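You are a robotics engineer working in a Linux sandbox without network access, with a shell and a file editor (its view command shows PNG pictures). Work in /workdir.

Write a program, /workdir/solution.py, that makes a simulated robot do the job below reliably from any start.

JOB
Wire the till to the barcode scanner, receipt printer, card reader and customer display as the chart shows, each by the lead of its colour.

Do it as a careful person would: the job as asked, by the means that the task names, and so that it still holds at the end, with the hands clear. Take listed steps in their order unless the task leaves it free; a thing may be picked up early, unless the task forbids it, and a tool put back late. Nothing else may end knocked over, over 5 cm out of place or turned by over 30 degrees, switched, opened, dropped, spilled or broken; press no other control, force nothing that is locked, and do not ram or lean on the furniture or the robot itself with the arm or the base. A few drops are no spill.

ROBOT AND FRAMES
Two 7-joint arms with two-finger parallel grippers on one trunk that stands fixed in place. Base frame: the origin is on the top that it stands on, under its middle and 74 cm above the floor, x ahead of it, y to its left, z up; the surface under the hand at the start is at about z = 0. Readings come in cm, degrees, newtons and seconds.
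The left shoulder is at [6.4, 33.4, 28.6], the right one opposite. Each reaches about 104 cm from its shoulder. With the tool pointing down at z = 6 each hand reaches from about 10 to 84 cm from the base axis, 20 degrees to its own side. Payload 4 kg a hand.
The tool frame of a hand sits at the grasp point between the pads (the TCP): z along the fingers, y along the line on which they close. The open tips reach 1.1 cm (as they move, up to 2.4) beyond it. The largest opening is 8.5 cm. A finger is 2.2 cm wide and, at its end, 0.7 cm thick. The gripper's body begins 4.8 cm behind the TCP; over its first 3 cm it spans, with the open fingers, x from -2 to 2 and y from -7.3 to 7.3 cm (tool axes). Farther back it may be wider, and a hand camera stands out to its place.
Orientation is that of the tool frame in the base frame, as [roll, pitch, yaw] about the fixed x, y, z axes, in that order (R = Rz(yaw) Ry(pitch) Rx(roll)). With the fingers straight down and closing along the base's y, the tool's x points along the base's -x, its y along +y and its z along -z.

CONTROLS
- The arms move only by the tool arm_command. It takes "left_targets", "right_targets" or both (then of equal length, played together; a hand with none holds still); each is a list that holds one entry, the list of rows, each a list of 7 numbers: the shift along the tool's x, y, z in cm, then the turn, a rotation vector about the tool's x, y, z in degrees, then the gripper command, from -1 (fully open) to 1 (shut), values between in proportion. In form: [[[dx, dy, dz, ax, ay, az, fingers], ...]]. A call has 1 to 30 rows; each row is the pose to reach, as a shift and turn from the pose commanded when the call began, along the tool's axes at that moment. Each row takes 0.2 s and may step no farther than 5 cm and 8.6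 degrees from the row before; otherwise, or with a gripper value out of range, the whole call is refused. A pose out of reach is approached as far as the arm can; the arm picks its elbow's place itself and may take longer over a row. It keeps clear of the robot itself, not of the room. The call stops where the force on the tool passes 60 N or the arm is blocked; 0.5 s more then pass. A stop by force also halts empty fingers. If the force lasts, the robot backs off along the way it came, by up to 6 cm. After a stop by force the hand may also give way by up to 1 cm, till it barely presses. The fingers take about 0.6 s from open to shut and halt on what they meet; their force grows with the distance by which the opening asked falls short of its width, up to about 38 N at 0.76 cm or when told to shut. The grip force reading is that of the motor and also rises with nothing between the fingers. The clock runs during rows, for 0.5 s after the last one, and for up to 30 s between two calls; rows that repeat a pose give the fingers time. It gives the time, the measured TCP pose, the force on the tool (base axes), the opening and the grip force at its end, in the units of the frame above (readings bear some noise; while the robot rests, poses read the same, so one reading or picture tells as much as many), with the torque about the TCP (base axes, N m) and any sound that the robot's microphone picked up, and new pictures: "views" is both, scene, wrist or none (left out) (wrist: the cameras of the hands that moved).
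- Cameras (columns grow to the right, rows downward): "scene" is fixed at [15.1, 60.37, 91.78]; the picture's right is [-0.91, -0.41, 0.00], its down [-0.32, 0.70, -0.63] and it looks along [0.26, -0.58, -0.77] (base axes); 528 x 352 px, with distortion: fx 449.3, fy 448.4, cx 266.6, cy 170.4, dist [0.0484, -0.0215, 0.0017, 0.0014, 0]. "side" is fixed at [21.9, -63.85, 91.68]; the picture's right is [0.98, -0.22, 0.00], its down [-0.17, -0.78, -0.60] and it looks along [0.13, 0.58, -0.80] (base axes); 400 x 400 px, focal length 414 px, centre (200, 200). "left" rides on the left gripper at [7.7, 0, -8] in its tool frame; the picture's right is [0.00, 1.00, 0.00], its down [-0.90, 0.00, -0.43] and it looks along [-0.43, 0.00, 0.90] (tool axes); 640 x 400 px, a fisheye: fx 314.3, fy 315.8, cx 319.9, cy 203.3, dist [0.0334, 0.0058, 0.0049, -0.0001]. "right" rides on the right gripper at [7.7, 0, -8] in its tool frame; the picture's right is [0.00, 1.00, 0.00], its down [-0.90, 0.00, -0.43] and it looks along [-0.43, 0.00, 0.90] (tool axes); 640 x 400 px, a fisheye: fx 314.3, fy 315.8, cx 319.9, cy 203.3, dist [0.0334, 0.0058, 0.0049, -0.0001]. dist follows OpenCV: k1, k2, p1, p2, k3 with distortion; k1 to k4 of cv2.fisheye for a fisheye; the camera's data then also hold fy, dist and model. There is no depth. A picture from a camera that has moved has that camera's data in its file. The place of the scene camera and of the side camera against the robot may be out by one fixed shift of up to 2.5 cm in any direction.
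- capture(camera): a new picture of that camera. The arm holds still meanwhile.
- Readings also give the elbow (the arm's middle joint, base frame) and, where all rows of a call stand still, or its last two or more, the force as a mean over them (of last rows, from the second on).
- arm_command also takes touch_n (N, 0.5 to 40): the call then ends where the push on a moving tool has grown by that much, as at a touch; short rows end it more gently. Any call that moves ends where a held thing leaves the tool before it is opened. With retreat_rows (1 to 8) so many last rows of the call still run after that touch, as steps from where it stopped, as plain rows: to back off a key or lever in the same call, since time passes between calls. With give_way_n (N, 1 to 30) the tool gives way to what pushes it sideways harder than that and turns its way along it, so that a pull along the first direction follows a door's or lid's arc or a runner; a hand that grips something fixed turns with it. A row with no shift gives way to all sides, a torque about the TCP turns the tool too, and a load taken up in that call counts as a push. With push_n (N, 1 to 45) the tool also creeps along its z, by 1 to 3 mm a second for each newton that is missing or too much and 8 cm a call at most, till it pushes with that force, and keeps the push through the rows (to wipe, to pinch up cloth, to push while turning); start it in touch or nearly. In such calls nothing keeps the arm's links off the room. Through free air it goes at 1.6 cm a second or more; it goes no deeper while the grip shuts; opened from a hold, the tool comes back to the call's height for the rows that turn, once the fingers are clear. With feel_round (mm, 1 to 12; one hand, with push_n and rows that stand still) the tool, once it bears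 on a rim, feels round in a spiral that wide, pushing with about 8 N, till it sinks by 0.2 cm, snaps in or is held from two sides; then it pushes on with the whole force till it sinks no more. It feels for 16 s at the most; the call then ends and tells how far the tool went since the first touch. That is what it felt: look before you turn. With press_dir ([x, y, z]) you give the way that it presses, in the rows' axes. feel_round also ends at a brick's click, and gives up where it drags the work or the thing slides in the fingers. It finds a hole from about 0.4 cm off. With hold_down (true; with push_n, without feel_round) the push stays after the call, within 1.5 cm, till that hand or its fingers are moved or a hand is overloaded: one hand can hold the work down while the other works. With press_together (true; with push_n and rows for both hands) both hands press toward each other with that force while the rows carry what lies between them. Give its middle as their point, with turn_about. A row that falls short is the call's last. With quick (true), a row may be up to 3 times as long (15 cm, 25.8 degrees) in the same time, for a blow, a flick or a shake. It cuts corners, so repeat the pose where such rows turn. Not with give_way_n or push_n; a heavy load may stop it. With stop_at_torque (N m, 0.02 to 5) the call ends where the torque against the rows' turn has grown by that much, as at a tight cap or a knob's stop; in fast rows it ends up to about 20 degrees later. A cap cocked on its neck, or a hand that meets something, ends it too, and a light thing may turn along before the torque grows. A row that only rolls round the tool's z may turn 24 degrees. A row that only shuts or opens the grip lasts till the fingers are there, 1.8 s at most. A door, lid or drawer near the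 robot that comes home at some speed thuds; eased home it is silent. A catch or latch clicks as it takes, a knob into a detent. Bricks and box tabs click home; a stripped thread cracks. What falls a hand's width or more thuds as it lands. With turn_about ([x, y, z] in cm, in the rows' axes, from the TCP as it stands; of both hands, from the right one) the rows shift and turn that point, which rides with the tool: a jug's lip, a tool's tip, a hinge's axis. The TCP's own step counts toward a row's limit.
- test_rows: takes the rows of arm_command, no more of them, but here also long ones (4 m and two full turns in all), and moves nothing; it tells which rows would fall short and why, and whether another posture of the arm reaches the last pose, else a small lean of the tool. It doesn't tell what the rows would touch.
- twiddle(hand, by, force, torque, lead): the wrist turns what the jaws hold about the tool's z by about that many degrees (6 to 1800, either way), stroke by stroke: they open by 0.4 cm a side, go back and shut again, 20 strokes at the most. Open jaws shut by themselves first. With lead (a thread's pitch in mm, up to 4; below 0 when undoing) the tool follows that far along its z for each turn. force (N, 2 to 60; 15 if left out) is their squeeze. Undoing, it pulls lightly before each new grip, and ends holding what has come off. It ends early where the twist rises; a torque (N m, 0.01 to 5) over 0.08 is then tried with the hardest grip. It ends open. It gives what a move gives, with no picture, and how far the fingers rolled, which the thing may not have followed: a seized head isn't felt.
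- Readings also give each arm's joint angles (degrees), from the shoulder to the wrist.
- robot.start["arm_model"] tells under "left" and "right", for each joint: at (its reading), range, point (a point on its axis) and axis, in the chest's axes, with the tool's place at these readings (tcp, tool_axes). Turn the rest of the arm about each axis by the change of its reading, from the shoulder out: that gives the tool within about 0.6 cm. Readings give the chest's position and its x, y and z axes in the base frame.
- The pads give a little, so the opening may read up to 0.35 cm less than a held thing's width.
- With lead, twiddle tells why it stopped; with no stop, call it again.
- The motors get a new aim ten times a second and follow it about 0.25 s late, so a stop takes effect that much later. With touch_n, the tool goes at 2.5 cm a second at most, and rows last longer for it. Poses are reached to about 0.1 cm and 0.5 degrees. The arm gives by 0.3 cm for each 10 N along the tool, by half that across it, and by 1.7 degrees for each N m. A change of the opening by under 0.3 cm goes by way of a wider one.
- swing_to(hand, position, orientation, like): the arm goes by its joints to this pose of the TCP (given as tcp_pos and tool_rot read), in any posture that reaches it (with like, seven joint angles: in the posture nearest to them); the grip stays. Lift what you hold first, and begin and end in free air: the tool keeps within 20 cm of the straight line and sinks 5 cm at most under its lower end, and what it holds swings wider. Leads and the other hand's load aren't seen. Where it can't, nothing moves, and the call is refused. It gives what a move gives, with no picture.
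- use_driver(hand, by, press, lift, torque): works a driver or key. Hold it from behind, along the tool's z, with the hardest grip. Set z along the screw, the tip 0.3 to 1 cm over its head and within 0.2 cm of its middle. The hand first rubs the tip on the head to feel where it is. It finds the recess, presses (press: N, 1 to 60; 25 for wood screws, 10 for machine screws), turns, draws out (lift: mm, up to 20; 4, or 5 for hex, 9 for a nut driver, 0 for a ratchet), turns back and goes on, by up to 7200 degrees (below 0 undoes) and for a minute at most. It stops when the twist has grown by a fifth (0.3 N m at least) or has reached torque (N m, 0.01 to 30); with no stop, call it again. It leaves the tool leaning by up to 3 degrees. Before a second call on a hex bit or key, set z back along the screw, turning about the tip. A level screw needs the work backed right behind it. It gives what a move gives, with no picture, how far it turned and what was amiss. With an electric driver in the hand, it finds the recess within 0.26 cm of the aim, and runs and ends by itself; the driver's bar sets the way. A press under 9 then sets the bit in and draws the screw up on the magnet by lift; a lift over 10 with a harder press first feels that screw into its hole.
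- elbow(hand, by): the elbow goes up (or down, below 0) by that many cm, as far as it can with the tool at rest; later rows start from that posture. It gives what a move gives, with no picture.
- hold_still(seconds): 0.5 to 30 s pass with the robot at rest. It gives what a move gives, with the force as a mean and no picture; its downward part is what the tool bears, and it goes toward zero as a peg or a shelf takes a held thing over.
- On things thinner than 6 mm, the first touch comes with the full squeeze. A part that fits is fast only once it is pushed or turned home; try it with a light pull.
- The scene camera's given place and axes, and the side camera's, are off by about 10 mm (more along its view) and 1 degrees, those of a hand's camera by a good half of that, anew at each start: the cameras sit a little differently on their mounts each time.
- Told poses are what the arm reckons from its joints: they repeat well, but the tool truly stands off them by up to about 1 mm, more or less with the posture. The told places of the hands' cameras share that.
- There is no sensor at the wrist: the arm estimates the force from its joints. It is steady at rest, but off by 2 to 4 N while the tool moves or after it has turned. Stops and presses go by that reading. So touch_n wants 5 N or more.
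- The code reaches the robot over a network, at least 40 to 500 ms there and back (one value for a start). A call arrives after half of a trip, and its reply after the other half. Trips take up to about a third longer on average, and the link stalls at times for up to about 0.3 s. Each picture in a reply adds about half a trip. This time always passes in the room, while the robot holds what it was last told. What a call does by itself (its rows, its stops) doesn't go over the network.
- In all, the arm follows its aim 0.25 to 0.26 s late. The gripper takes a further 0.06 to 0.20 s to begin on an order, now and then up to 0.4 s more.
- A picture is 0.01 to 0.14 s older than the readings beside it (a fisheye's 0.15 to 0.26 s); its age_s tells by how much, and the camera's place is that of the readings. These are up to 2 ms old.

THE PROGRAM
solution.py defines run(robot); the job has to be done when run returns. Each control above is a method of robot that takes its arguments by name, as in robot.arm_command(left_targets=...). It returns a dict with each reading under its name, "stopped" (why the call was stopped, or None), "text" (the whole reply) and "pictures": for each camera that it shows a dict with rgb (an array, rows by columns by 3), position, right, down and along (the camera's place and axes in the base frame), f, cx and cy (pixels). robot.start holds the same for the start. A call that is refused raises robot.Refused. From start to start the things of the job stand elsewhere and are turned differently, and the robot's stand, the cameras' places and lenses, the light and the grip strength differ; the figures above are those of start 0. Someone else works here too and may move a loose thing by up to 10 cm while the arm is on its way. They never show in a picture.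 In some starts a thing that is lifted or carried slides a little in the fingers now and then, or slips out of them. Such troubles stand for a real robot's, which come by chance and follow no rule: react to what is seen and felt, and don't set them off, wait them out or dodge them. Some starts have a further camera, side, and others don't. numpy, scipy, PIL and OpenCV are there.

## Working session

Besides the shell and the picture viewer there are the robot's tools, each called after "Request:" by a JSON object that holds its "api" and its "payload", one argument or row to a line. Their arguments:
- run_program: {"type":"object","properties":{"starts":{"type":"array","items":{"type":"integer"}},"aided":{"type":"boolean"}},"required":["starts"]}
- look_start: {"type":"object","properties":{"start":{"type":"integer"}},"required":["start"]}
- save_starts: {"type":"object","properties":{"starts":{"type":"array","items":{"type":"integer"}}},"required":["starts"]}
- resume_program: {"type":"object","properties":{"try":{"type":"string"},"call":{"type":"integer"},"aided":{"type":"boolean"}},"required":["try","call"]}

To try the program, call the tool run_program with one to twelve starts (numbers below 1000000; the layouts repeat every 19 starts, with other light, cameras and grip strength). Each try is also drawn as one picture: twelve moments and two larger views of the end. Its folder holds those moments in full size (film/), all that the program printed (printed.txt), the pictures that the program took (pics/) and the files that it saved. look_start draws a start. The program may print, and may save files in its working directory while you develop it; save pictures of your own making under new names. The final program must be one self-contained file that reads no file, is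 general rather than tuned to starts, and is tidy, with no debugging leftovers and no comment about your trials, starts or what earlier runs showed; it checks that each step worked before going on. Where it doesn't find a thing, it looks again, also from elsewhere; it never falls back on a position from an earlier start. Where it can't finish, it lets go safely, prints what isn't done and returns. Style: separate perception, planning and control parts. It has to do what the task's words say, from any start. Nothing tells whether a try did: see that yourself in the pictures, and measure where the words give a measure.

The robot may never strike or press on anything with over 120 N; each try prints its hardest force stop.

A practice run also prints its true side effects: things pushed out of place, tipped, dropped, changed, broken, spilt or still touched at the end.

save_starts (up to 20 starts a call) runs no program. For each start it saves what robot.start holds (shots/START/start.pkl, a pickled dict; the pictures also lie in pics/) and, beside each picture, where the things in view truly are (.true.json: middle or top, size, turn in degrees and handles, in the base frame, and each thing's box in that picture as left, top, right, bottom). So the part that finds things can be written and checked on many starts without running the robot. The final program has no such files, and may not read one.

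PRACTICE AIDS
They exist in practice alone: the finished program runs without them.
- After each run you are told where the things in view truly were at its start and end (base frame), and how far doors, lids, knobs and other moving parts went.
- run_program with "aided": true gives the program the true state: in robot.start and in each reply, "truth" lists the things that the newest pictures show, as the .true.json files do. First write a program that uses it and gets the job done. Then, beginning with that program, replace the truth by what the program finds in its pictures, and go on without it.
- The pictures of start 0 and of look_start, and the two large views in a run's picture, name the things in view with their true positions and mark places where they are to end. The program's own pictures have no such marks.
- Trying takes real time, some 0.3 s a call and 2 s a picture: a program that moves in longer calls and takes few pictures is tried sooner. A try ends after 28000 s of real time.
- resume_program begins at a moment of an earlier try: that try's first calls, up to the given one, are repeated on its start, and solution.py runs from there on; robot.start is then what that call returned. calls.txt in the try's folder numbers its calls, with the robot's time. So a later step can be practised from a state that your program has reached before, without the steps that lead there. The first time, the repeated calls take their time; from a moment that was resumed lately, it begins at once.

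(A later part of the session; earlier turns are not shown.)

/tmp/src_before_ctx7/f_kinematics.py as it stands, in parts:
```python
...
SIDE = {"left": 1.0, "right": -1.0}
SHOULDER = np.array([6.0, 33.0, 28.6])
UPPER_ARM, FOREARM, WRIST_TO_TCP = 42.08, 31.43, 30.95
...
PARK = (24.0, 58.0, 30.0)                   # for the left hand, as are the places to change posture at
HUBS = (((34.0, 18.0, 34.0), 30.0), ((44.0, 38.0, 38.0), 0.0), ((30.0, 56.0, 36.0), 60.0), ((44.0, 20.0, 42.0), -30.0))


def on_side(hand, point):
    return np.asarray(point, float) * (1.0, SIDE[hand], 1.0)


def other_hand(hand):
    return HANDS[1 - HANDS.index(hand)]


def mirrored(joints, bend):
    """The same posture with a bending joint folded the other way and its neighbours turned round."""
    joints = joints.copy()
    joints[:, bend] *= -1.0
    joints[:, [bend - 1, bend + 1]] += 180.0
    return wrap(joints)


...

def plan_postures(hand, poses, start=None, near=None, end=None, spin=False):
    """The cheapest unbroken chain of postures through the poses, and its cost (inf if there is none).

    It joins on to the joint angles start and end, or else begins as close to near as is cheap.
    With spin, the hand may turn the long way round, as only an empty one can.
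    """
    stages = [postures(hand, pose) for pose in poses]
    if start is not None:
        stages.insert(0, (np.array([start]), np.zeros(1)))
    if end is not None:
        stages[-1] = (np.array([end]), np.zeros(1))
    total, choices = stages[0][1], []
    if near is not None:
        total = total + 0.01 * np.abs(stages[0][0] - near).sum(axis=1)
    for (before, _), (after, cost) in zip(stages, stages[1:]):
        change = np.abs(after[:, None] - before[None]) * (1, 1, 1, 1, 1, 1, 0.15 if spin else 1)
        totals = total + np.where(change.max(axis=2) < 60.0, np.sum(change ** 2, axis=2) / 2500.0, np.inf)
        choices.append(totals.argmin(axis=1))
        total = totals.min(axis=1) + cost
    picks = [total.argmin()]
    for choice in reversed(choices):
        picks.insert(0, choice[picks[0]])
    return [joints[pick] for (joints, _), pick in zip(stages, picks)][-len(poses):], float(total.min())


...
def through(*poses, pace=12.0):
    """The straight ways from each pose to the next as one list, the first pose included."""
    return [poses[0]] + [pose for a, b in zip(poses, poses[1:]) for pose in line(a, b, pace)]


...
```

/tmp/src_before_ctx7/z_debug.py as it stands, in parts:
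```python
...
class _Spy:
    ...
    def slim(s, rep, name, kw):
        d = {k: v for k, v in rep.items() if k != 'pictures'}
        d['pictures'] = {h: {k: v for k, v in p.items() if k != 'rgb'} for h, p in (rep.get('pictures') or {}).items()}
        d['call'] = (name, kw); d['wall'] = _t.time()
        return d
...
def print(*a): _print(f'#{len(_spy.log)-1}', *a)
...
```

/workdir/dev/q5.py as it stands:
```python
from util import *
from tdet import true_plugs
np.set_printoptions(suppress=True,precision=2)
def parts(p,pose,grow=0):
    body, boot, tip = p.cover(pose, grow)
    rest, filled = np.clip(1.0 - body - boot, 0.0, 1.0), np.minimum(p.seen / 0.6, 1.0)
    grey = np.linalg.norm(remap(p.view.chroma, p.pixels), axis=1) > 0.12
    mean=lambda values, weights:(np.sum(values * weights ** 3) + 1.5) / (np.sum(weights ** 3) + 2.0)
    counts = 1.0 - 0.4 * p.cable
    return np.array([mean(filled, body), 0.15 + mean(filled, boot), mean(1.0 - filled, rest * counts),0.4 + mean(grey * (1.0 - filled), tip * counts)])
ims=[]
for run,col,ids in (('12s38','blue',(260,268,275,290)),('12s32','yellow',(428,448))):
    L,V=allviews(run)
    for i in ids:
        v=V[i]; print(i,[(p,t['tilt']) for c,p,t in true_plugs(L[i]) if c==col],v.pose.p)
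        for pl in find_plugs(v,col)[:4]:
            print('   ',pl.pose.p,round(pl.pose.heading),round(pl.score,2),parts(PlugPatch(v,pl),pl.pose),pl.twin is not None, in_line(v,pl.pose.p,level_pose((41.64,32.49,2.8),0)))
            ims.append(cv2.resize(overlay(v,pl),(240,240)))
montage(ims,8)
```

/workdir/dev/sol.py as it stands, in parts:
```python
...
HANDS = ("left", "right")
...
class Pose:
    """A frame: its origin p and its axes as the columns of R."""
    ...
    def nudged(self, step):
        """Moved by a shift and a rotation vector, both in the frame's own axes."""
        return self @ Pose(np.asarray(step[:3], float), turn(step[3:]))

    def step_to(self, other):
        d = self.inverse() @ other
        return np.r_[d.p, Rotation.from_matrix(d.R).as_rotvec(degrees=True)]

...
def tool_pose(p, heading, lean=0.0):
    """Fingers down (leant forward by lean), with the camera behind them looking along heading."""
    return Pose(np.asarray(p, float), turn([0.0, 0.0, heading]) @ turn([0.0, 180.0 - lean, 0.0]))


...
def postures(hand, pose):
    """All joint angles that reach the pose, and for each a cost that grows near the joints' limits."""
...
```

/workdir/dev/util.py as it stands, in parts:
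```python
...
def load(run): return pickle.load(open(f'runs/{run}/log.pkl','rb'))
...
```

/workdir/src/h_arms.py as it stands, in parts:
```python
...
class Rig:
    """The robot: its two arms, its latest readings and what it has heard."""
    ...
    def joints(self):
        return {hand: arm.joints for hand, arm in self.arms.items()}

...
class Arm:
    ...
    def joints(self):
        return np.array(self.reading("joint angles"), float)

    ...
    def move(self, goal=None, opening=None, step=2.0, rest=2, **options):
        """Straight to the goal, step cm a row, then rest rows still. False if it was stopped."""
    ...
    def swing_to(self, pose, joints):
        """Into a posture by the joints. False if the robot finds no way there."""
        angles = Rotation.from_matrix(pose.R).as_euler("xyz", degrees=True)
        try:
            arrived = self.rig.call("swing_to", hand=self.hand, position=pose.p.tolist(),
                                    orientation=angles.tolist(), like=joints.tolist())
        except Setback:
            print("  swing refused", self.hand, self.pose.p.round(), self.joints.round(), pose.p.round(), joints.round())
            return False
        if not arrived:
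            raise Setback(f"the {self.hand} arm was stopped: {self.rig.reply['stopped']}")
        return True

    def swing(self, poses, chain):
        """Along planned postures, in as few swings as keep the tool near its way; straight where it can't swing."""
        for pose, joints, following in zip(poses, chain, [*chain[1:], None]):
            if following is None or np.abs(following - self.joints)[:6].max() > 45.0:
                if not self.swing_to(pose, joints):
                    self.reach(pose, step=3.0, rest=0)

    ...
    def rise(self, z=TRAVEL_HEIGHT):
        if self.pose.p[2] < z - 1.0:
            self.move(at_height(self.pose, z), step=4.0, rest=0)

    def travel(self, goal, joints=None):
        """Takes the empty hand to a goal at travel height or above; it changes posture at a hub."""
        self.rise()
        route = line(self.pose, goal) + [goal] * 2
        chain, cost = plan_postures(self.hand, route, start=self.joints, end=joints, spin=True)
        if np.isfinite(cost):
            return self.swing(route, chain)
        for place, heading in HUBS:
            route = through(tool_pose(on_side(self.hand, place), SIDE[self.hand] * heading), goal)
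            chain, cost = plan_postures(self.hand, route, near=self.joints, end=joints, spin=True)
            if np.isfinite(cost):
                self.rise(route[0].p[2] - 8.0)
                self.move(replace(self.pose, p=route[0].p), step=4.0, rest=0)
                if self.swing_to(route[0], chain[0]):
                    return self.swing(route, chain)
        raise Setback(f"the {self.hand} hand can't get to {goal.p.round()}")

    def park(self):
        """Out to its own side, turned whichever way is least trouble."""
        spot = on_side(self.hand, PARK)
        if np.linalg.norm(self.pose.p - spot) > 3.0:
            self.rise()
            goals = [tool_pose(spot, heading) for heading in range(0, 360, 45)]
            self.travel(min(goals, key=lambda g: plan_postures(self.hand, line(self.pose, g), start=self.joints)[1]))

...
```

```bash
cd /workdir; cut -c1-200 runs/013_start32/printed.txt | head -110; sed -n 68,110p runs/013_start32/calls.txt | cut -c1-160
```

```text
#1 ('red', 'till') [42.88  7.06  2.8 ] 0.1 0.1
#1 ('red', 'device') [39.82 46.6   2.8 ] 0.6 0.1
#1 ('yellow', 'till') [42.88 18.67  2.8 ] 0.1 0.1
#1 ('yellow', 'device') [43.05 32.5   2.8 ] 0.1 0.1
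#1 ('blue', 'till') [42.88 12.87  2.81] 0.1 0.1
#1 ('blue', 'device') [ 42.88 -11.05   2.8 ] 0.0 0.1
#1 ('green', 'till') [42.91  1.26  2.8 ] 0.1 0.1
#1 ('green', 'device') [ 39.59 -24.53   2.79] 6.2 0.1
#3 search {'yellow'} [33. 10. 24.]
#3 ('yellow', 'till') [37.3 11.   0.5] 15 0.84 ('left', 2.0)
#10   grip [-0.4  0.  -0. ] 3.3 0.0 width 1.07
#10   handover None
#14   put away [29.3 13.   0.6]
#19   SETBACK there was no room to turn the yellow plug over
#20 ('yellow', 'till') [29.3 13.   0.6] 16 0.72 ('left', 2.3)
#22   stale [(array([34.6, 14.7,  0.6]), 32, 0.84)]
#22 ('yellow', 'till') [34.6 14.7  0.6] 32 0.84 ('left', 1.6)
#29   grip [-0.3  0.  -0. ] 3.3 0.0 width 1.07
#29   handover ('left', array([38., 21., 16.]), 6.8, 7.5)
#35   swing refused left [34. 18. 34.] [ 13.   2. -15.  99.   0.  79. 111.] [34. 18. 34.] [100.  26. 103.  99. 155. -87. -25.]
#36   swing refused left [44. 38. 38.] [ -7.  10.   1.  83.  -0.  88. 147.] [44. 38. 38.] [ 47.  26.  86.  83. 154. -95.  36.]
#37   swing refused left [30. 56. 36.] [-98.   8. -62.  92.   7.  84. 175.] [30. 56. 36.] [ 25.  25. 100.  94. 155. -91.  16.]
#44   grip [ 1.2  0.  -0. ] 2.5 0.0 width 1.11
#56   taken 1.68 1.07 [-0.1, -0.6, -1.0] [-0.6, -1.8, 1.5] [ 0.03 -0.04 -0.02 -0.    0.14  0.14]
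#65   sight True [42.88 18.67  2.8 ] 0.1 [42.89 18.67  2.81] 0.1
#68   slip [0.02 0.67] 1.68
#68   line up [ 0.05 -0.01 -0.    0.    0.    0.  ]
      #71 arm_command snap None
#71   push {'push_n': 20.0} [-0.15  0.01  0.03 -0.2   1.3   0.41] [-19.6, -3.0, 5.0] snap
#75   check ('yellow', 'till') 0.05
#75 ('blue', 'till') [25.6 19.4  0.7] -90 0.95 ('right', 3.2)
#82   grip [-0.3  0.  -0. ] 3.2 0.0 width 1.6
#86   sight True [42.88 12.87  2.81] 0.1 [42.89 12.87  2.8 ] 0.1
#89   slip [ 0.07 -0.42] 1.6
#89   line up [ 0.05  0.   -0.    0.    0.    0.  ]
      #92 arm_command snap None
#92   push {'push_n': 20.0} [-0.09  0.03  0.01 -0.5   1.1   0.11] [-20.5, -4.8, 5.7] snap
#96   check ('blue', 'till') -0.1
#96 ('blue', 'device') [17.3 17.8  0.7] -91 0.92 ('right', 4.5)
#103   grip [-0.1  0.  -0. ] 3.2 1.13 width 1.6
#107   sight True [ 42.88 -11.05   2.8 ] 0.0 [ 42.89 -11.07   2.8 ] 0.0
#110   slip [0.09 0.06] 1.6
#110   line up [ 0.03  0.03 -0.    0.    0.   -0.  ]
      #113 arm_command snap None
#113   push {'push_n': 20.0} [-0.01  0.01  0.01 -0.31  1.3   0.48] [-20.6, -1.8, 6.4] snap
#117   check ('blue', 'device') -0.11
#117 ('green', 'till') [33.  20.1  0.6] -118 0.93 ('right', 4.8)
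#124   grip [-0.4 -0.  -0. ] 2.8 0.0 width 1.2
#128   sight True [42.91  1.26  2.8 ] 0.1 [42.9   1.24  2.8 ] 0.1
#131   slip [0.1 1.5] 1.2
#131   line up [ 0.03  0.02 -0.    0.    0.   -0.  ]
      #134 arm_command snap None
#134   push {'push_n': 20.0} [ 0.08 -0.01 -0.03 -0.5   1.1   0.41] [-19.7, -1.5, 3.9] snap
#138   check ('green', 'till') -0.11
#138 ('green', 'device') [40.4 15.   0.6] -105 0.95 ('right', 6.5)
#140   shift 0.46 [29.7 25.1  2.4] [20.6 31.3  2.4] right 0.95
#144   grip [ -7.1 -12.9 111. ] 2.4 0.07 width 0.32
#149 ('green', 'device') [22.2 16.7  0.6] -145 0.72 ('right', 7.0)
#152   stale [(array([30.6, 15.2,  0.6]), 56, 0.94)]
#152 ('green', 'device') [30.6 15.2  0.6] 56 0.94 ('right', 6.8)
#159   grip [-0.1  0.   0. ] 1.95 0.74 width 1.2
#163   sight True [ 39.59 -24.53   2.79] 6.2 [ 39.64 -24.55   2.79] 6.4
#166   slip [ 0.14 -2.02] 1.15
#166   line up [ 0.03  0.01 -0.    0.    0.   -0.  ]
      #169 arm_command snap None
#169   push {'push_n': 20.0} [ 1.82  0.01 -0.02  0.    0.5  -0.06] [-5.1, -0.7, 1.3] snap
#173   check ('green', 'device') -0.06
#173 ('red', 'till') [23.8  4.5  0.6] 118 0.92 ('left', 7.4)
#175   swing refused left [34. 18. 34.] [  91.   44.  122.  101.  142. -103.  -60.] [34. 18. 34.] [ 28.   1.  -0.  99.   0.  80. 122.]
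#176   swing refused left [44. 38. 38.] [  49.   31.   98.   84.  149. -100.  -46.] [44. 38. 38.] [  42.   18.   69.   83.  -17.   91. -154.]
#177   swing refused left [30. 56. 36.] [ 32.  17.  98.  96. 164. -87. -23.] [30. 56. 36.] [ 66. -16.  90.  94.  16.  86. 143.]
#178   swing refused left [44. 20. 42.] [  70.   35.  102.   74.  143. -110.  -70.] [44. 20. 42.] [  49.   15.   42.   72.  -10.   97. -159.]
#178   SETBACK the left hand can't get to [22.  8. 18.]
#178 ('red', 'device') [19.5  3.6  0.6] 112 0.82 ('left', 14.6)
#179   swing refused left [34. 18. 34.] [ 95.  39. 117. 101. 146. -98. -67.] [34. 18. 34.] [ 28.   1.  -0.  99.   0.  80. 122.]
#180   swing refused left [44. 38. 38.] [ 51.  28.  94.  84. 152. -97. -50.] [44. 38. 38.] [  45.   21.   76.   83.  -20.   92. -150.]
#181   swing refused left [30. 56. 36.] [ 32.  18.  99.  96. 163. -87. -22.] [30. 56. 36.] [ 66. -19.  86.  94.  19.  87. 139.]
#182   swing refused left [44. 20. 42.] [  70.   35.  101.   74.  143. -110.  -70.] [44. 20. 42.] [  49.   15.   42.   72.  -10.   97. -159.]
#182   SETBACK the left hand can't get to [18.  7. 18.]
#182 ('red', 'till') [23.8  4.5  0.6] 118 0.92 ('left', 8.4)
#183   swing refused left [34. 18. 34.] [ 95.  39. 117. 101. 146. -98. -67.] [34. 18. 34.] [ 28.   1.  -0.  99.   0.  80. 122.]
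#184   swing refused left [44. 38. 38.] [ 51.  28.  93.  84. 152. -96. -51.] [44. 38. 38.] [  42.   18.   69.   83.  -17.   91. -154.]
#185   swing refused left [30. 56. 36.] [ 32.  17.  99.  96. 163. -87. -22.] [30. 56. 36.] [ 66. -16.  90.  94.  16.  86. 143.]
#195   grip [-1.  0.  0.] 3.3 0.02 width 1.72
#199   sight True [42.88  7.06  2.8 ] 0.1 [42.94  7.04  2.79] 0.1
#202   slip [-0.26  2.27] 1.68
#202   line up [ 0.09  0.02 -0.    0.    0.   -0.  ]
      #205 arm_command snap None
#205   push {'push_n': 20.0} [-0.22  0.01  0.04  0.31  1.1  -0.59] [-19.5, 0.9, 5.2] snap
#209   check ('red', 'till') 0.04
#209 ('red', 'device') [19.5  3.5  0.6] 113 0.94 ('left', 11.8)
#216   grip [-0.4  0.   0. ] 3.3 0.0 width 1.72
#223   sight True [39.82 46.6   2.8 ] 0.6 [39.83 46.6   2.8 ] 0.8
#226   slip [-0.12  0.78] 1.72
#226   line up [-0.01  0.01 -0.    0.    0.   -0.  ]
      #229 arm_command snap None
#229   push {'push_n': 20.0} [ 1.36 -0.02  0.03 -0.1   0.6  -0.01] [-6.5, -1.1, -0.8] snap
#233   check ('red', 'device') -0.15
#236   check ('green', 'device') -0.06
#236   check ('blue', 'device') -0.09
#239   check ('green', 'till') -0.09
#239   check ('yellow', 'till') 0.07
#239   check ('blue', 'till') -0.07
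#241   check ('red', 'till') 0.02
#246   check ('yellow', 'device') 0.05
#246   check ('red', 'device') -0.11
#246 All four leads are plugged in at both ends.
wall 660 cpu 52 sim 703.4 calls 247 pics 47
68 150.5 s arm_command
69 151.8 s arm_command
70 153.6 s swing_to
71 154.6 s arm_command
72 158.7 s swing_to
73 159.7 s arm_command
74 164.3 s arm_command
75 165.3 s arm_command
76 167.0 s arm_command
77 169.4 s arm_command
78 170.5 s arm_command
79 171.6 s arm_command
80 173.1 s arm_command
81 174.2 s arm_command
82 175.2 s arm_command
83 177.4 s arm_command
84 179.4 s arm_command
85 181.3 s arm_command
86 182.2 s arm_command
87 183.1 s arm_command
88 184.3 s arm_command
89 186.1 s swing_to
90 187.0 s arm_command
91 191.6 s swing_to
92 192.5 s arm_command
93 196.2 s arm_command
94 197.1 s arm_command
95 198.6 s arm_command
96 200.9 s arm_command
97 202.1 s arm_command
98 204.0 s arm_command
99 204.9 s arm_command
100 205.9 s arm_command
101 207.2 s arm_command
102 208.2 s arm_command
103 209.3 s arm_command
104 211.2 s arm_command
105 215.5 s arm_command
106 218.9 s arm_command
107 230.2 s swing_to
108 233.3 s swing_to
109 235.8 s swing_to
110 237.8 s arm_command
```

View /workdir/runs/013_start32/film.png

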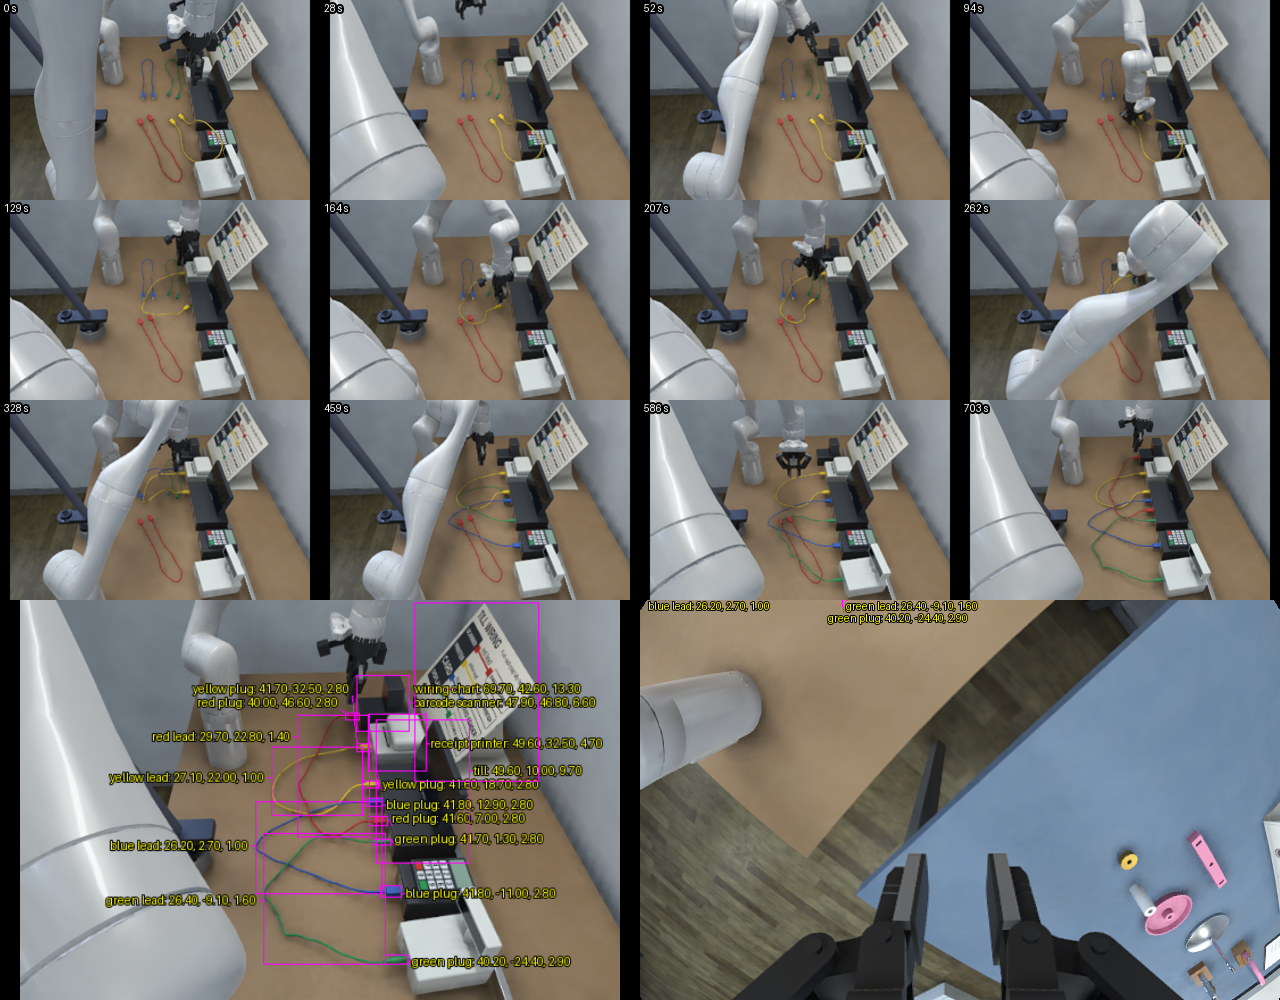

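```bash
cd /workdir; grep -c "swing refused" runs/01[2]*/printed.txt runs/009*/printed.txt | tr '\n' ' '; echo; grep -h "swing refused" runs/012*/printed.txt runs/009*/printed.txt | cut -c1-170 | head -20; python - <<'EOF'
import pickle,glob,numpy as np
for f in sorted(glob.glob('runs/01[23]*/slim.pkl')+glob.glob('runs/009*/slim.pkl')):
    L=pickle.load(open(f,'rb'))
    out=[]
    for h in('left','right'):
        J=np.array([r[h+'_joint angles'] for r in L])
        out.append((h,int((J[:,5]<0).sum()),int((J[:,1]<0).sum()), J[0].round().tolist() if J[0,5]<0 else ''))
    print(f,out,[r['call'][0] for r in L].count('swing_to'))
EOF
```

```text
runs/012_start31/printed.txt:0 runs/012_start32/printed.txt:0 runs/012_start33/printed.txt:0 runs/012_start34/printed.txt:0 runs/012_start35/printed.txt:1 runs/012_start36/printed.txt:0 runs/012_start37/printed.txt:0 runs/012_start38/printed.txt:0 runs/012_start39/printed.txt:0 runs/012_start40/printed.txt:0 runs/012_start42/printed.txt:0 runs/012_start44/printed.txt:0 runs/009_start19/printed.txt:0 runs/009_start20/printed.txt:0 runs/009_start21/printed.txt:0 runs/009_start22/printed.txt:0 runs/009_start23/printed.txt:0 runs/009_start24/printed.txt:0 runs/009_start25/printed.txt:0 runs/009_start26/printed.txt:0 runs/009_start27/printed.txt:0 runs/009_start28/printed.txt:0 runs/009_start29/printed.txt:0 runs/009_start30/printed.txt:0 
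#74   swing refused left [24. 16. 14.] [ 81.   9.  43. 137. -10.  37. 115.] [29. 26. 16.] [128. -16.  98. 135.  22.  45. 117.]
runs/009_start19/slim.pkl [('left', 0, 139, ''), ('right', 0, 62, '')] 56
runs/009_start20/slim.pkl [('left', 0, 147, ''), ('right', 0, 129, '')] 58
runs/009_start21/slim.pkl [('left', 206, 8, ''), ('right', 0, 209, '')] 67
runs/009_start22/slim.pkl [('left', 63, 35, ''), ('right', 56, 154, '')] 92
runs/009_start23/slim.pkl [('left', 87, 112, ''), ('right', 0, 76, '')] 74
runs/009_start24/slim.pkl [('left', 103, 101, ''), ('right', 100, 161, '')] 95
runs/009_start25/slim.pkl [('left', 0, 3, ''), ('right', 0, 6, '')] 4
runs/009_start26/slim.pkl [('left', 0, 287, ''), ('right', 0, 178, '')] 89
runs/009_start27/slim.pkl [('left', 0, 281, ''), ('right', 416, 172, '')] 518
runs/009_start28/slim.pkl [('left', 0, 105, ''), ('right', 0, 51, '')] 48
runs/009_start29/slim.pkl [('left', 0, 21, ''), ('right', 0, 133, '')] 59
runs/009_start30/slim.pkl [('left', 0, 22, ''), ('right', 0, 26, '')] 26
runs/012_start31/slim.pkl [('left', 0, 35, ''), ('right', 0, 48, '')] 83
runs/012_start32/slim.pkl [('left', 163, 80, ''), ('right', 10, 263, '')] 164
runs/012_start33/slim.pkl [('left', 164, 14, ''), ('right', 0, 164, '')] 92
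runs/012_start34/slim.pkl [('left', 0, 34, ''), ('right', 0, 92, '')] 73
runs/012_start35/slim.pkl [('left', 0, 177, ''), ('right', 0, 28, '')] 82
runs/012_start36/slim.pkl [('left', 0, 36, ''), ('right', 0, 85, '')] 77
runs/012_start37/slim.pkl [('left', 0, 32, ''), ('right', 17, 112, '')] 57
runs/012_start38/slim.pkl [('left', 0, 110, ''), ('right', 0, 57, '')] 211
runs/012_start39/slim.pkl [('left', 0, 36, ''), ('right', 0, 84, '')] 79
runs/012_start40/slim.pkl [('left', 191, 24, ''), ('right', 0, 178, '')] 82
runs/012_start42/slim.pkl [('left', 28, 31, ''), ('right', 0, 118, '')] 88
runs/012_start44/slim.pkl [('left', 231, 23, ''), ('right', 0, 110, '')] 92
runs/013_start32/slim.pkl [('left', 148, 0, ''), ('right', 0, 54, '')] 49
```

```bash
cd /workdir; python - <<'EOF'
def sub(path, old, new):
    s = open(path).read(); assert s.count(old) == 1, (path, old, s.count(old)); open(path, 'w').write(s.replace(old, new))
sub('src/f_kinematics.py', '''def plan_postures(hand''', '''def tool_at(hand, joints):
    """The pose of the tool at these joint angles."""
    angles = joints * SIDE[hand] * (-1, 0, 1, 0, 1, 0, 1) + joints * (0, 1, 0, 1, 0, 1, 0)
    pose = Pose(on_side(hand, SHOULDER), np.eye(3))
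    for (twist, bend), length in zip(angles[:6].reshape(3, 2), (UPPER_ARM, FOREARM, WRIST_TO_TCP)):
        pose = pose.nudged([0, 0, 0, 0, 0, twist]).nudged([0, 0, 0, 0, bend, 0]).nudged([0, 0, length, 0, 0, 0])
    return pose.nudged([0, 0, 0, 0, 0, angles[6] + 180.0])


def plan_postures(hand''')
EOF
dev/build.sh; python - <<'EOF'
import sys; sys.path.insert(0,'dev')
from util import *
np.set_printoptions(suppress=True,precision=1)
L=pickle.load(open('runs/013_start32/slim.pkl','rb'))
for i in (0,35,40,50,175,190):
  for h in HANDS:
    r=L[i]; J=np.array(r[h+'_joint angles']); P=Pose(np.array(r[h+'_tcp_pos']),Rotation.from_euler('xyz',r[h+'_tool_rot'],degrees=True).as_matrix())
    print(i,h,P.step_to(tool_at(h,J)))
for a,b in (([13,2,-15,99,0,79,111],[100,26,103,99,155,-87,-25]),([-7,10,1,83,0,88,147],[47,26,86,83,154,-95,36]),([91,44,122,101,142,-103,-60],[28,1,0,99,0,80,122]),([70,35,102,74,143,-110,-70],[49,15,42,72,-10,97,-159]),([32,17,98,96,164,-87,-23],[66,-16,90,94,16,86,143])):
    print([tool_at('left',q).p.round().tolist() for q in np.linspace(a,b,7)])
for i in (38,39,186,187,188): print(i,L[i]['call'],L[i]['left_joint angles'],L[i]['time']-L[i-1]['time'])
EOF
```

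```text
0 left [-0.4 -0.2  0.3 -0.   0.1 -0. ]
0 right [ 0.  -1.6  0.2 -0.   0.   0. ]
35 left [-0.3 -0.2  0.  -0.   0.   0. ]
35 right [-0.  -1.6  0.2  0.  -0.  -0. ]
40 left [ 0.7  0.6 -0.2 -0.   0.  -0. ]
40 right [-0.  -1.6  0.2  0.  -0.  -0. ]
50 left [-0.1  0.1 -0.1 -0.   0.   0.1]
50 right [ 0.1 -0.3 -0.1 -0.   0.  -0. ]
175 left [-0.8  1.8 -0.8 -0.1 -0.1  0.1]
175 right [-0.1 -0.2 -0.  -0.   0.  -0. ]
190 left [ 0.1 -0.1 -0.1 -0.1  0.  -0.1]
190 right [-0.1 -0.2 -0.  -0.   0.  -0. ]
[[35.0, 18.0, 34.0], [54.0, 24.0, 36.0], [67.0, 22.0, 45.0], [69.0, 12.0, 49.0], [62.0, 3.0, 44.0], [50.0, 6.0, 36.0], [34.0, 18.0, 34.0]]
[[44.0, 38.0, 37.0], [57.0, 55.0, 43.0], [68.0, 60.0, 55.0], [76.0, 51.0, 62.0], [76.0, 39.0, 55.0], [64.0, 35.0, 42.0], [44.0, 38.0, 38.0]]
[[32.0, 19.0, 35.0], [52.0, 14.0, 35.0], [66.0, 12.0, 41.0], [72.0, 20.0, 46.0], [69.0, 28.0, 42.0], [55.0, 26.0, 35.0], [34.0, 18.0, 34.0]]
[[42.0, 20.0, 43.0], [62.0, 11.0, 49.0], [73.0, 10.0, 66.0], [77.0, 22.0, 75.0], [73.0, 35.0, 67.0], [63.0, 33.0, 50.0], [44.0, 20.0, 42.0]]
[[28.0, 55.0, 36.0], [47.0, 61.0, 43.0], [55.0, 68.0, 58.0], [50.0, 77.0, 65.0], [42.0, 81.0, 58.0], [36.0, 74.0, 44.0], [30.0, 56.0, 36.0]]
38 ('arm_command', {'left_targets': [[[1.3014255052516157, -3.6384574763823148, -0.5830324577913416, 0.0, 0.0, 0.0, 0.46838407494145196], [2.6028510105032314, -7.2769149527646295, -1.1660649155826832, 0.0, 0.0, 0.0, 0.46838407494145196], [3.9042765157548462, -10.915372429146943, -1.7490973733740247, 0.0, 0.0, 0.0, 0.46838407494145196], [5.205702021006463, -14.553829905529259, -2.3321298311653664, 0.0, 0.0, 0.0, 0.46838407494145196], [6.507127526258078, -18.192287381911573, -2.915162288956708, 0.0, 0.0, 0.0, 0.46838407494145196], [7.8085530315096925, -21.830744858293887, -3.4981947467480494, 0.0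, 0.0, 0.0, 0.46838407494145196], [9.109978536761307, -25.4692023346762, -4.081227204539391, 0.0, 0.0, 0.0, 0.46838407494145196], [10.411404042012926, -29.107659811058518, -4.664259662330733, 0.0, 0.0, 0.0, 0.46838407494145196], [11.71282954726454, -32.74611728744083, -5.247292120122075, 0.0, 0.0, 0.0, 0.46838407494145196], [13.014255052516155, -36.384574763823146, -5.830324577913416, 0.0, 0.0, 0.0, 0.46838407494145196]]], 'views': 'none'}) [-22.4, 22.2, -65.4, 70.6, 20.2, 99.0, 101.2] 3.4000000000000057
39 ('swing_to', {'hand': 'left', 'position': [44.0, 20.0, 42.0], 'orientation': [180.0, 1.2722218725854067e-14, 150.00000000000003], 'like': [64.69991594929388, 23.541118087474217, 74.56932542842966, 71.90989408878505, 156.94145675955087, -100.58251650143862, 34.0739833317171]}) [67.8, 21.5, 76.5, 73.6, 158.8, -100.3, 33.9] 11.299999999999983
186 ('arm_command', {'left_targets': [[[3.6129205953446717, -1.3904417370513245, -0.5952693067847562, 0.0, 0.0, 0.0, 0.46838407494145196], [7.225841190689343, -2.780883474102649, -1.1905386135695124, 0.0, 0.0, 0.0, 0.46838407494145196], [10.838761786034015, -4.171325211153973, -1.7858079203542687, 0.0, 0.0, 0.0, 0.46838407494145196], [14.451682381378687, -5.561766948205298, -2.381077227139025, 0.0, 0.0, 0.0, 0.46838407494145196], [18.064602976723357, -6.952208685256622, -2.976346533923781, 0.0, 0.0, 0.0, 0.46838407494145196], [21.67752357206803, -8.342650422307946, -3.5716158407085374, 0.0, 0.0, 0.0, 0.46838407494145196], [25.290444167412698, -9.73309215935927, -4.166885147493294, 0.0, 0.0, 0.0, 0.46838407494145196], [28.903364762757374, -11.123533896410596, -4.76215445427805, 0.0, 0.0, 0.0, 0.46838407494145196], [32.516285358102046, -12.51397563346192, -5.357423761062806, 0.0, 0.0, 0.0, 0.46838407494145196], [36.129205953446714, -13.904417370513244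, -5.952693067847562, 0.0, 0.0, 0.0, 0.46838407494145196]]], 'views': 'none'}) [69.7, 34.6, 100.5, 73.7, 143.7, -109.2, -70.9] 3.2999999999999545
187 ('swing_to', {'hand': 'left', 'position': [44.0, 20.0, 42.0], 'orientation': [180.0, 1.2722218725854067e-14, 150.00000000000003], 'like': [48.862439352611815, 14.990529117941302, 42.195181434554684, 71.90989408878505, -10.07566391623236, 96.7643940414992, -158.85154051068798]}) [49.1, 13.7, 41.8, 72.9, -9.2, 96.9, -159.3] 12.200000000000045
188 ('swing_to', {'hand': 'left', 'position': [26.318141768239535, 10.403484489985992, 22.799999999999997], 'orientation': [-180.0, 0.0, -91.89881776283046], 'like': [48.03902595430495, 5.178888227005087, -5.817170155898882e-14, 117.04247767395363, 9.506451265625752e-15, 57.778634099041305, 43.85979180852546]}) [45.5, 5.3, -2.4, 116.7, 0.3, 58.1, 43.8] 10.899999999999977
```

```bash
cd /workdir; cat > dev/hub.py <<'EOF'
from util import *
np.set_printoptions(suppress=True,precision=0)
for place in ((36,12,30),(40,14,30),(42,20,30),(46,33,30),(34,62,30),(38,8,32),(44,16,32)):
  for lean in (30,40):
    p=np.array(place,float); rad=np.degrees(np.arctan2(p[1]-33,p[0]-6))
    hub=tool_pose(p,rad,lean).nudged([0,0,0,0,0,90])
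    Jh,ch=postures('left',hub); worst=[]
    for heading in range(0,360,45):
        Jd,cd=postures('left',tool_pose(p,heading))
        for sg in (1,-1):
            a=np.where(Jd[:,5]*sg>0,cd,np.inf); b=np.where(Jh[:,5]*sg<0,ch,np.inf)
            if not np.isfinite(a.min()) or not np.isfinite(b.min()): continue
            qa=Jd[a.argmin()]; qb=Jh[(b+0.01*np.abs(Jh-qa).sum(1)).argmin()]
            P=np.array([tool_at('left',q).p for q in np.linspace(qa,qb,15)])
            worst.append((np.linalg.norm(P-p,axis=1).max(),P[:,2].min()-p[2]))
    w=np.array(worst); print(place,lean,len(w),len(w) and (w[:,0].max().round(),w[:,1].min().round()),Jh[ch.argmin()],ch.min().round(1))
EOF
python dev/hub.py
```

```text
(36, 12, 30) 30 16 (np.float64(33.0), np.float64(-0.0)) [  72.  -12.   30.  125.   16.   36. -107.] 0.0
(36, 12, 30) 40 16 (np.float64(31.0), np.float64(-1.0)) [  63.  -16.   21.  134.   26.   22. -117.] 0.0
(40, 14, 30) 30 16 (np.float64(30.0), np.float64(-0.0)) [-101.   10. -138.  122.   16.   36. -107.] 0.0
(40, 14, 30) 40 16 (np.float64(25.0), np.float64(-0.0)) [  65.  -13.   29.  132.   28.   21. -118.] 0.0
(42, 20, 30) 30 16 (np.float64(30.0), np.float64(-0.0)) [-115.   10. -142.  123.   16.   36. -107.] 0.0
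(42, 20, 30) 40 16 (np.float64(25.0), np.float64(-0.0)) [  53.  -14.   26.  133.   27.   22. -118.] 0.0
(46, 33, 30) 30 16 (np.float64(30.0), np.float64(-0.0)) [-123.    9. -130.  121.   16.   36. -107.] 0.0
(46, 33, 30) 40 16 (np.float64(25.0), np.float64(-0.0)) [-139.   11. -147.  131.   28.   21. -119.] 0.0
(34, 62, 30) 30 16 (np.float64(30.0), np.float64(-0.0)) [  14.   -8.   52.  121.   16.   35. -107.] 0.0
(34, 62, 30) 40 16 (np.float64(25.0), np.float64(-0.0)) [  -4.  -11.   35.  130.   29.   21. -119.] 0.0
(38, 8, 32) 30 16 (np.float64(32.0), np.float64(-0.0)) [ -87.    9. -133.  117.   15.   39. -105.] 0.0
(38, 8, 32) 40 16 (np.float64(27.0), np.float64(-0.0)) [-104.   12. -149.  127.   24.   25. -114.] 0.0
(44, 16, 32) 30 16 (np.float64(33.0), np.float64(-0.0)) [ -93.    8. -124.  116.   15.   39. -105.] 0.0
(44, 16, 32) 40 16 (np.float64(27.0), np.float64(-0.0)) [-113.   11. -145.  126.   24.   25. -114.] 0.0
```

```bash
cd /workdir; python - <<'EOF'
def sub(path, old, new):
    s = open(path).read(); assert s.count(old) == 1, (path, old, s.count(old)); open(path, 'w').write(s.replace(old, new))
k='src/f_kinematics.py'
s=open(k).read(); a=s.index('def tool_at('); b=s.index('def plan_postures(')
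open('dev/fk.py','w').write('from util import *\n'+s[a:b])
open(k,'w').write(s[:a]+s[b:])
sub(k,'''HUBS = (((34.0, 18.0, 34.0), 30.0), ((44.0, 38.0, 38.0), 0.0), ((30.0, 56.0, 36.0), 60.0), ((44.0, 20.0, 42.0), -30.0))
''','''HUBS = ((41.0, 18.0, 31.0), (32.0, 62.0, 31.0), (46.0, 36.0, 34.0))
''')
sub(k,'''def mirrored(''','''def hub_poses(hand):
    """Poses in which the wrist is nearly straight, so that the tool stays close by while the posture changes."""
    for place, spin in product(HUBS, (90.0, -90.0)):
        x, y, _ = on_side(hand, place - SHOULDER)
        yield tool_pose(on_side(hand, place), np.degrees(np.arctan2(y, x)), 40.0).nudged([0, 0, 0, 0, 0, spin])


def mirrored(''')
sub('src/h_arms.py','''        for place, heading in HUBS:
            route = through(tool_pose(on_side(self.hand, place), SIDE[self.hand] * heading), goal)
            chain, cost = plan_postures(self.hand, route, near=self.joints, end=joints, spin=True)
            if np.isfinite(cost):
                self.rise(route[0].p[2] - 8.0)
                self.move(replace(self.pose, p=route[0].p), step=4.0, rest=0)
                if self.swing_to(route[0], chain[0]):
                    return self.swing(route, chain)
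''','''        for hub in hub_poses(self.hand):
            route = through(hub, goal)
            chain, cost = plan_postures(self.hand, route, near=self.joints, end=joints, spin=True)
            if np.isfinite(cost):
                self.rise(hub.p[2] - 6.0)
                lean = Rotation.align_vectors(hub.R[:, 2], self.pose.R[:, 2])[0].as_matrix()
                self.move(Pose(hub.p, lean @ self.pose.R), step=4.0, rest=0)
                if self.swing_to(hub, chain[0]):
                    return self.swing(route, chain)
''')
sub('src/h_arms.py','''        except Setback:
            print("  swing refused", self.hand,''','''        except Setback as why:
            print("  swing refused", why, self.hand,''')
EOF
dev/build.sh; cat >> solution.py <<'EOF'

def _run(robot):
    rig = Rig(robot); rng = np.random.default_rng(1)
    for hand in HANDS:
        arm = rig.arms[hand]; rig.arms[other_hand(hand)].park()
        n = 0
        while n < 8:
            goal = tool_pose(on_side(hand, (rng.uniform(18, 36), rng.uniform(-15, 40), 18.0)), rng.uniform(-180, 180))
            J, c = postures(hand, goal)
            c = np.where(J[:, 5] * arm.joints[5] < 0, c, np.inf)
            if not np.isfinite(c.min()): continue
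            n += 1; t = rig.reply["time"]; j0 = arm.joints
            try: arm.travel(goal, J[c.argmin()])
            except Setback as s: print("SETBACK", s)
            print(hand, j0.round(), J[c.argmin()].round(), np.abs(arm.joints - J[c.argmin()]).max().round(), round(rig.reply["time"] - t))
EOF
```

```text
(no output)
```

Request:
{"api": "run_program", "payload": {
  "starts": [0],
  "aided": true
}}

```text
start 0: the program ran to its end; ended at 372 s after 81 calls; force stops 0; side effects: none; picture: runs/014_start0/film.png
truly, at the start (base frame, cm): red lead middle [18.8, -37.7, 0.3]; red plug middle [24.9, -22.0, 0.6], turned -13.0 degrees; red plug middle [20.3, -20.9, 0.6], turned -13.0 degrees; yellow lead middle [37.0, -30.5, 0.3]; yellow plug middle [36.2, -13.3, 0.6], turned 31.0 degrees; yellow plug middle [32.1, -15.8, 0.6], turned 31.0 degrees; blue lead middle [21.3, 19.3, 0.3]; blue plug middle [27.4, 3.4, 0.7], turned -167.0 degrees; blue plug middle [22.7, 2.4, 0.7], turned -167.0 degrees; green lead middle [32.0, 12.2, 0.3]; green plug middle [37.2, -3.9, 0.6], turned -170.0 degrees; green plug middle [32.5, -4.7, 0.6], turned -170.0 degrees; customer display middle [47.0, -43.8, 7.3], turned -89.0 degrees; card reader middle [47.0, -31.4, 4.0], turned -93.0 degrees; till roll middle [71.0, -60.0, 3.3], turned -65.0 degrees; receipt printer middle [49.5, 12.5, 4.7], turned -90.0 degrees
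truly, at the end (base frame, cm): red lead middle [18.8, -37.7, 0.3]; red plug middle [24.9, -22.0, 0.6], turned -13.0 degrees; red plug middle [20.3, -20.9, 0.6], turned -13.0 degrees; yellow lead middle [37.0, -30.5, 0.3]; yellow plug middle [36.2, -13.3, 0.6], turned 31.0 degrees; yellow plug middle [32.1, -15.8, 0.6], turned 31.0 degrees; blue lead middle [21.3, 19.3, 0.3]; blue plug middle [27.4, 3.4, 0.7], turned -167.0 degrees; blue plug middle [22.7, 2.4, 0.7], turned -167.0 degrees; green lead middle [32.0, 12.2, 0.3]; green plug middle [37.2, -3.9, 0.6], turned -170.0 degrees; green plug middle [32.5, -4.7, 0.6], turned -170.0 degrees; receipt printer middle [49.5, 12.5, 4.7], turned -90.0 degrees; till middle [49.5, -10.0, 9.7], turned -90.0 degrees; barcode scanner middle [46.7, 26.8, 6.6], turned -85.0 degrees; card reader middle [47.0, -31.4, 4.0], turned -93.0 degrees
#4 left [ 41.  13.   1.  77.  -0.  90. 140.] [ -93.   26. -105.  135. -150.  -56.   96.] 5.0 13
#10 left [ -88.   29. -100.  134. -146.  -57.   94.] [ 31.  25. -22. 102.  11.  55. 150.] 2.0 32
#16 left [ 30.  26. -24. 101.  12.  56. 149.] [  -2.   29.  -64.  112. -149.  -59.  -94.] 3.0 22
#20 left [   1.   30.  -61.  110. -149.  -58.  -94.] [-112.    9. -134.  139.    9.   48. -137.] 8.0 15
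#26 left [-114.    8. -128.  138.    8.   47. -129.] [  31.   35.  -52.   96. -149.  -64.  -57.] 1.0 20
#30 left [  32.   37.  -51.   95. -149.  -64.  -57.] [ 44.  19. -28. 112.  11.  52.  13.] 1.0 18
#35 left [ 44.  20. -28. 111.  12.  52.  13.] [ -15.   24.  -86.  127. -151.  -55.   98.] 3.0 16
#40 left [ -12.   27.  -83.  126. -147.  -55.   96.] [-20.  12. -42. 122.  11.  49. 137.] 1.0 32
#46 right [  12.   -1.   67.  108.    1.   72. -125.] [  30.   33.  -55.  101. -149.  -62.   73.] 2.0 28
#50 right [  31.   36.  -56.  100. -147.  -62.   72.] [ 45.  31. -28.  93.  16.  60. 147.] 1.0 17
#55 right [ 45.  32. -27.  93.  16.  60. 148.] [ -31.   25.  -79.  124. -150.  -55.   85.] 3.0 38
#60 right [ -29.   27.  -77.  122. -147.  -56.   83.] [-30.   7. -92. 134.  10.  47.  96.] 14.0 12
#64 right [-18.   8. -78. 132.  10.  47.  98.] [ -47.   25. -117.  139. -152.  -56.   39.] 7.0 26
#68 right [ -43.   27. -110.  138. -149.  -55.   39.] [  39.   23.  -24.  105.   11.   54. -125.] 3.0 21
#73 right [  41.   23.  -20.  104.   10.   54. -123.] [ -18.   25.  -81.  125. -150.  -55.   11.] 3.0 21
#81 right [ -16.   26.  -78.  123. -148.  -56.   11.] [  42.   28.  -20.   96.   11.   58. -136.] 2.0 37
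wall 200 cpu 1 sim 372.1 calls 82 pics 4
```

```bash
cd /workdir; dev/build.sh; python dev/q5.py; grep -n "near_colour" -A8 src/b_view.py | head -40; cat dev/util.py
```

```text
260 [(array([29.6, -1.1,  0.7]), 90), (array([ 41.7, -31.5,   2.8]), 90)] [28.05 -3.85 26.27]
    [29.63 -0.95  0.7 ] -90 0.74 [0.98 0.69 0.98 1.37] False False
    [29.63 -0.95  0.7 ] -90 0.74 [0.98 0.68 0.98 1.37] False False
    [29.66 -0.68  0.7 ] 101 0.36 [0.93 0.33 0.91 0.87] False False
268 [(array([29.6, -1.1,  0.7]), 90), (array([ 41.7, -31.5,   2.8]), 90)] [29.42  3.06 26.74]
    [29.69 -0.08  0.7 ] 76 0.68 [0.88 0.76 0.83 0.69] False False
    [29.61 -0.71  0.7 ] -90 0.56 [0.97 0.51 0.99 1.38] False False
    [29.61 -0.72  0.7 ] -90 0.53 [0.97 0.51 0.99 1.38] False False
    [29.62 -0.58  0.7 ] 93 0.26 [0.97 0.22 0.95 1.03] False False
275 [(array([29.6, -1.1,  0.7]), 90), (array([ 41.7, -31.5,   2.8]), 90)] [28.01 -3.81 26.31]
    [29.62 -0.93  0.7 ] -90 0.72 [0.98 0.67 0.98 1.37] False False
    [29.62 -0.93  0.7 ] -89 0.72 [0.98 0.67 0.98 1.37] False False
    [29.57 -0.64  0.7 ] 76 0.47 [0.91 0.37 0.86 0.76] False False
290 [(array([29.6, -1.1,  0.7]), 90), (array([ 41.7, -31.5,   2.8]), 90)] [30.02 -4.4  26.21]
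    [29.61 -0.96  0.7 ] -90 0.76 [0.98 0.72 0.97 1.33] False False
    [29.61 -0.97  0.7 ] -90 0.75 [0.98 0.73 0.97 1.34] False False
    [29.59 -0.71  0.7 ] 83 0.32 [0.96 0.29 0.93 0.91] False False
428 [(array([34. , 31.2,  0.9]), 90), (array([41. , 31.6,  2.9]), 88)] [28.7  30.27 25.8 ]
    [42.26 31.75  0.55] 2 0.86 [1.   1.14 0.64 0.94] False True
    [34.2  31.29  0.55] 35 0.61 [0.88 1.14 0.62 0.76] False False
    [34.62 31.87  0.55] 44 0.5 [0.8  1.14 0.63 0.5 ] False False
    [41.51 31.77  0.55] 167 0.49 [0.99 1.04 0.52 0.48] False True
448 [(array([34. , 31.2,  0.9]), 90), (array([41. , 31.6,  2.9]), 88)] [31.07 29.17 25.86]
    [41.96 31.85  0.55] 2 0.88 [1.   1.14 0.63 0.94] False True
    [33.98 31.22  0.55] 38 0.84 [0.87 1.14 0.78 0.7 ] False False
    [33.98 31.23  0.55] 38 0.83 [0.87 1.14 0.78 0.7 ] False False
    [41.24 31.87  0.55] 167 0.47 [0.99 1.04 0.5  0.46] False True
121:    def near_colour(self):
122-        """Each colour's map widened over its blurred fringe."""
123-        return {name: cv2.dilate(image, np.ones((3, 3))) for name, image in self.colour.items()}
124-
125-    @cached_property
126-    def depth_inside(self):
127-        """For each colour, how many pixels deep inside a patch of that colour each pixel lies."""
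128-        return {name: cv2.distanceTransform((image * self.free > 0.4).astype(np.uint8), cv2.DIST_L2, 5)
129-                for name, image in self.colour.items()}
import sys,pickle,time; sys.path[:0]=['dev']
from sol import *
def tp(r,h): return Pose(np.array(r[h+'_tcp_pos']),Rotation.from_euler('xyz',r[h+'_tool_rot'],degrees=True).as_matrix())
def views(L,h,cam=None):
    R=[r for r in L if r.get('pictures') and h in r['pictures']]
    cam=cam or calibrate_camera([(r['pictures'][h],tp(r,h)) for r in R if r[h+'_width']>8.4][:6])
    V=[View(r['pictures'][h],cam,r[h+'_width']) for r in R]
    for v,r in zip(V,R): v.reply=r
    return V
def load(run): return pickle.load(open(f'runs/{run}/log.pkl','rb'))
NM={FLAT:'F',BLOCK:'B',BARREL:'O'}
def overlay(v,pl,sc=6,r=42):
    c=np.round(v.project(pl.pose.p)).astype(int); r=int(3.3*314/v.distance(pl.pose.p)); sc=400/(2*r)
    M=np.array([[-sc,0,200+sc*c[0]],[0,-sc,200+sc*c[1]]])
    im=cv2.warpAffine((255*(v.rgb[...,::-1]/255)**.8).astype(np.uint8),M,(400,400),flags=cv2.INTER_CUBIC)
    for part in plug_parts(pl.shape):
        uv=v.project(pl.pose.carry(part))@M[:,:2].T+M[:,2]
        cv2.polylines(im,[cv2.convexHull((uv*16).astype(np.int32))],True,(255,0,255),1,cv2.LINE_AA,4)
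    return im
def montage(ims,cols,out='/tmp/a.png'):
    ims=list(ims)
    while len(ims)%cols: ims.append(np.zeros_like(ims[0]))
    cv2.imwrite(out,np.vstack([np.hstack(ims[i:i+cols]) for i in range(0,len(ims),cols)]))
import glob,os
def slim(run):
    n,_,s=str(run).partition("s"); d=glob.glob(f"runs/{int(n):03d}_start{s or chr(42)}")[0]
    L=pickle.load(open(d+'/slim.pkl','rb')); files=sorted(glob.glob(d+'/pics/*.png'))
    files=[f for f in files if not os.path.basename(f).startswith('000_')]
    for i,r in enumerate(L):
        for h,p in r['pictures'].items():
            f=f'{d}/pics/000_{h}.png' if i==0 else files.pop(0)
            assert h in os.path.basename(f),(f,h,i)
            p['file']=f
    return L
def rgbify(L):
    for r in L:
        for p in r['pictures'].values():
            if os.path.exists(p['file']): p['rgb']=cv2.imread(p['file'])[...,::-1].copy()
    return L
def allviews(run):
    L=rgbify(slim(run)); V={}
    for h in HANDS:
        R=[(i,r) for i,r in enumerate(L) if h in r['pictures'] and 'rgb' in r['pictures'][h]]
        if len(R)<2: continue
        cam=calibrate_camera([(r['pictures'][h],tp(r,h)) for i,r in R if r[h+'_width']>8.4][:3])
        for i,r in R:
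            v=View(r['pictures'][h],cam,r[h+'_width']); v.reply=r; v.hand=h; V[i]=v
    return L,dict(sorted(V.items()))
```

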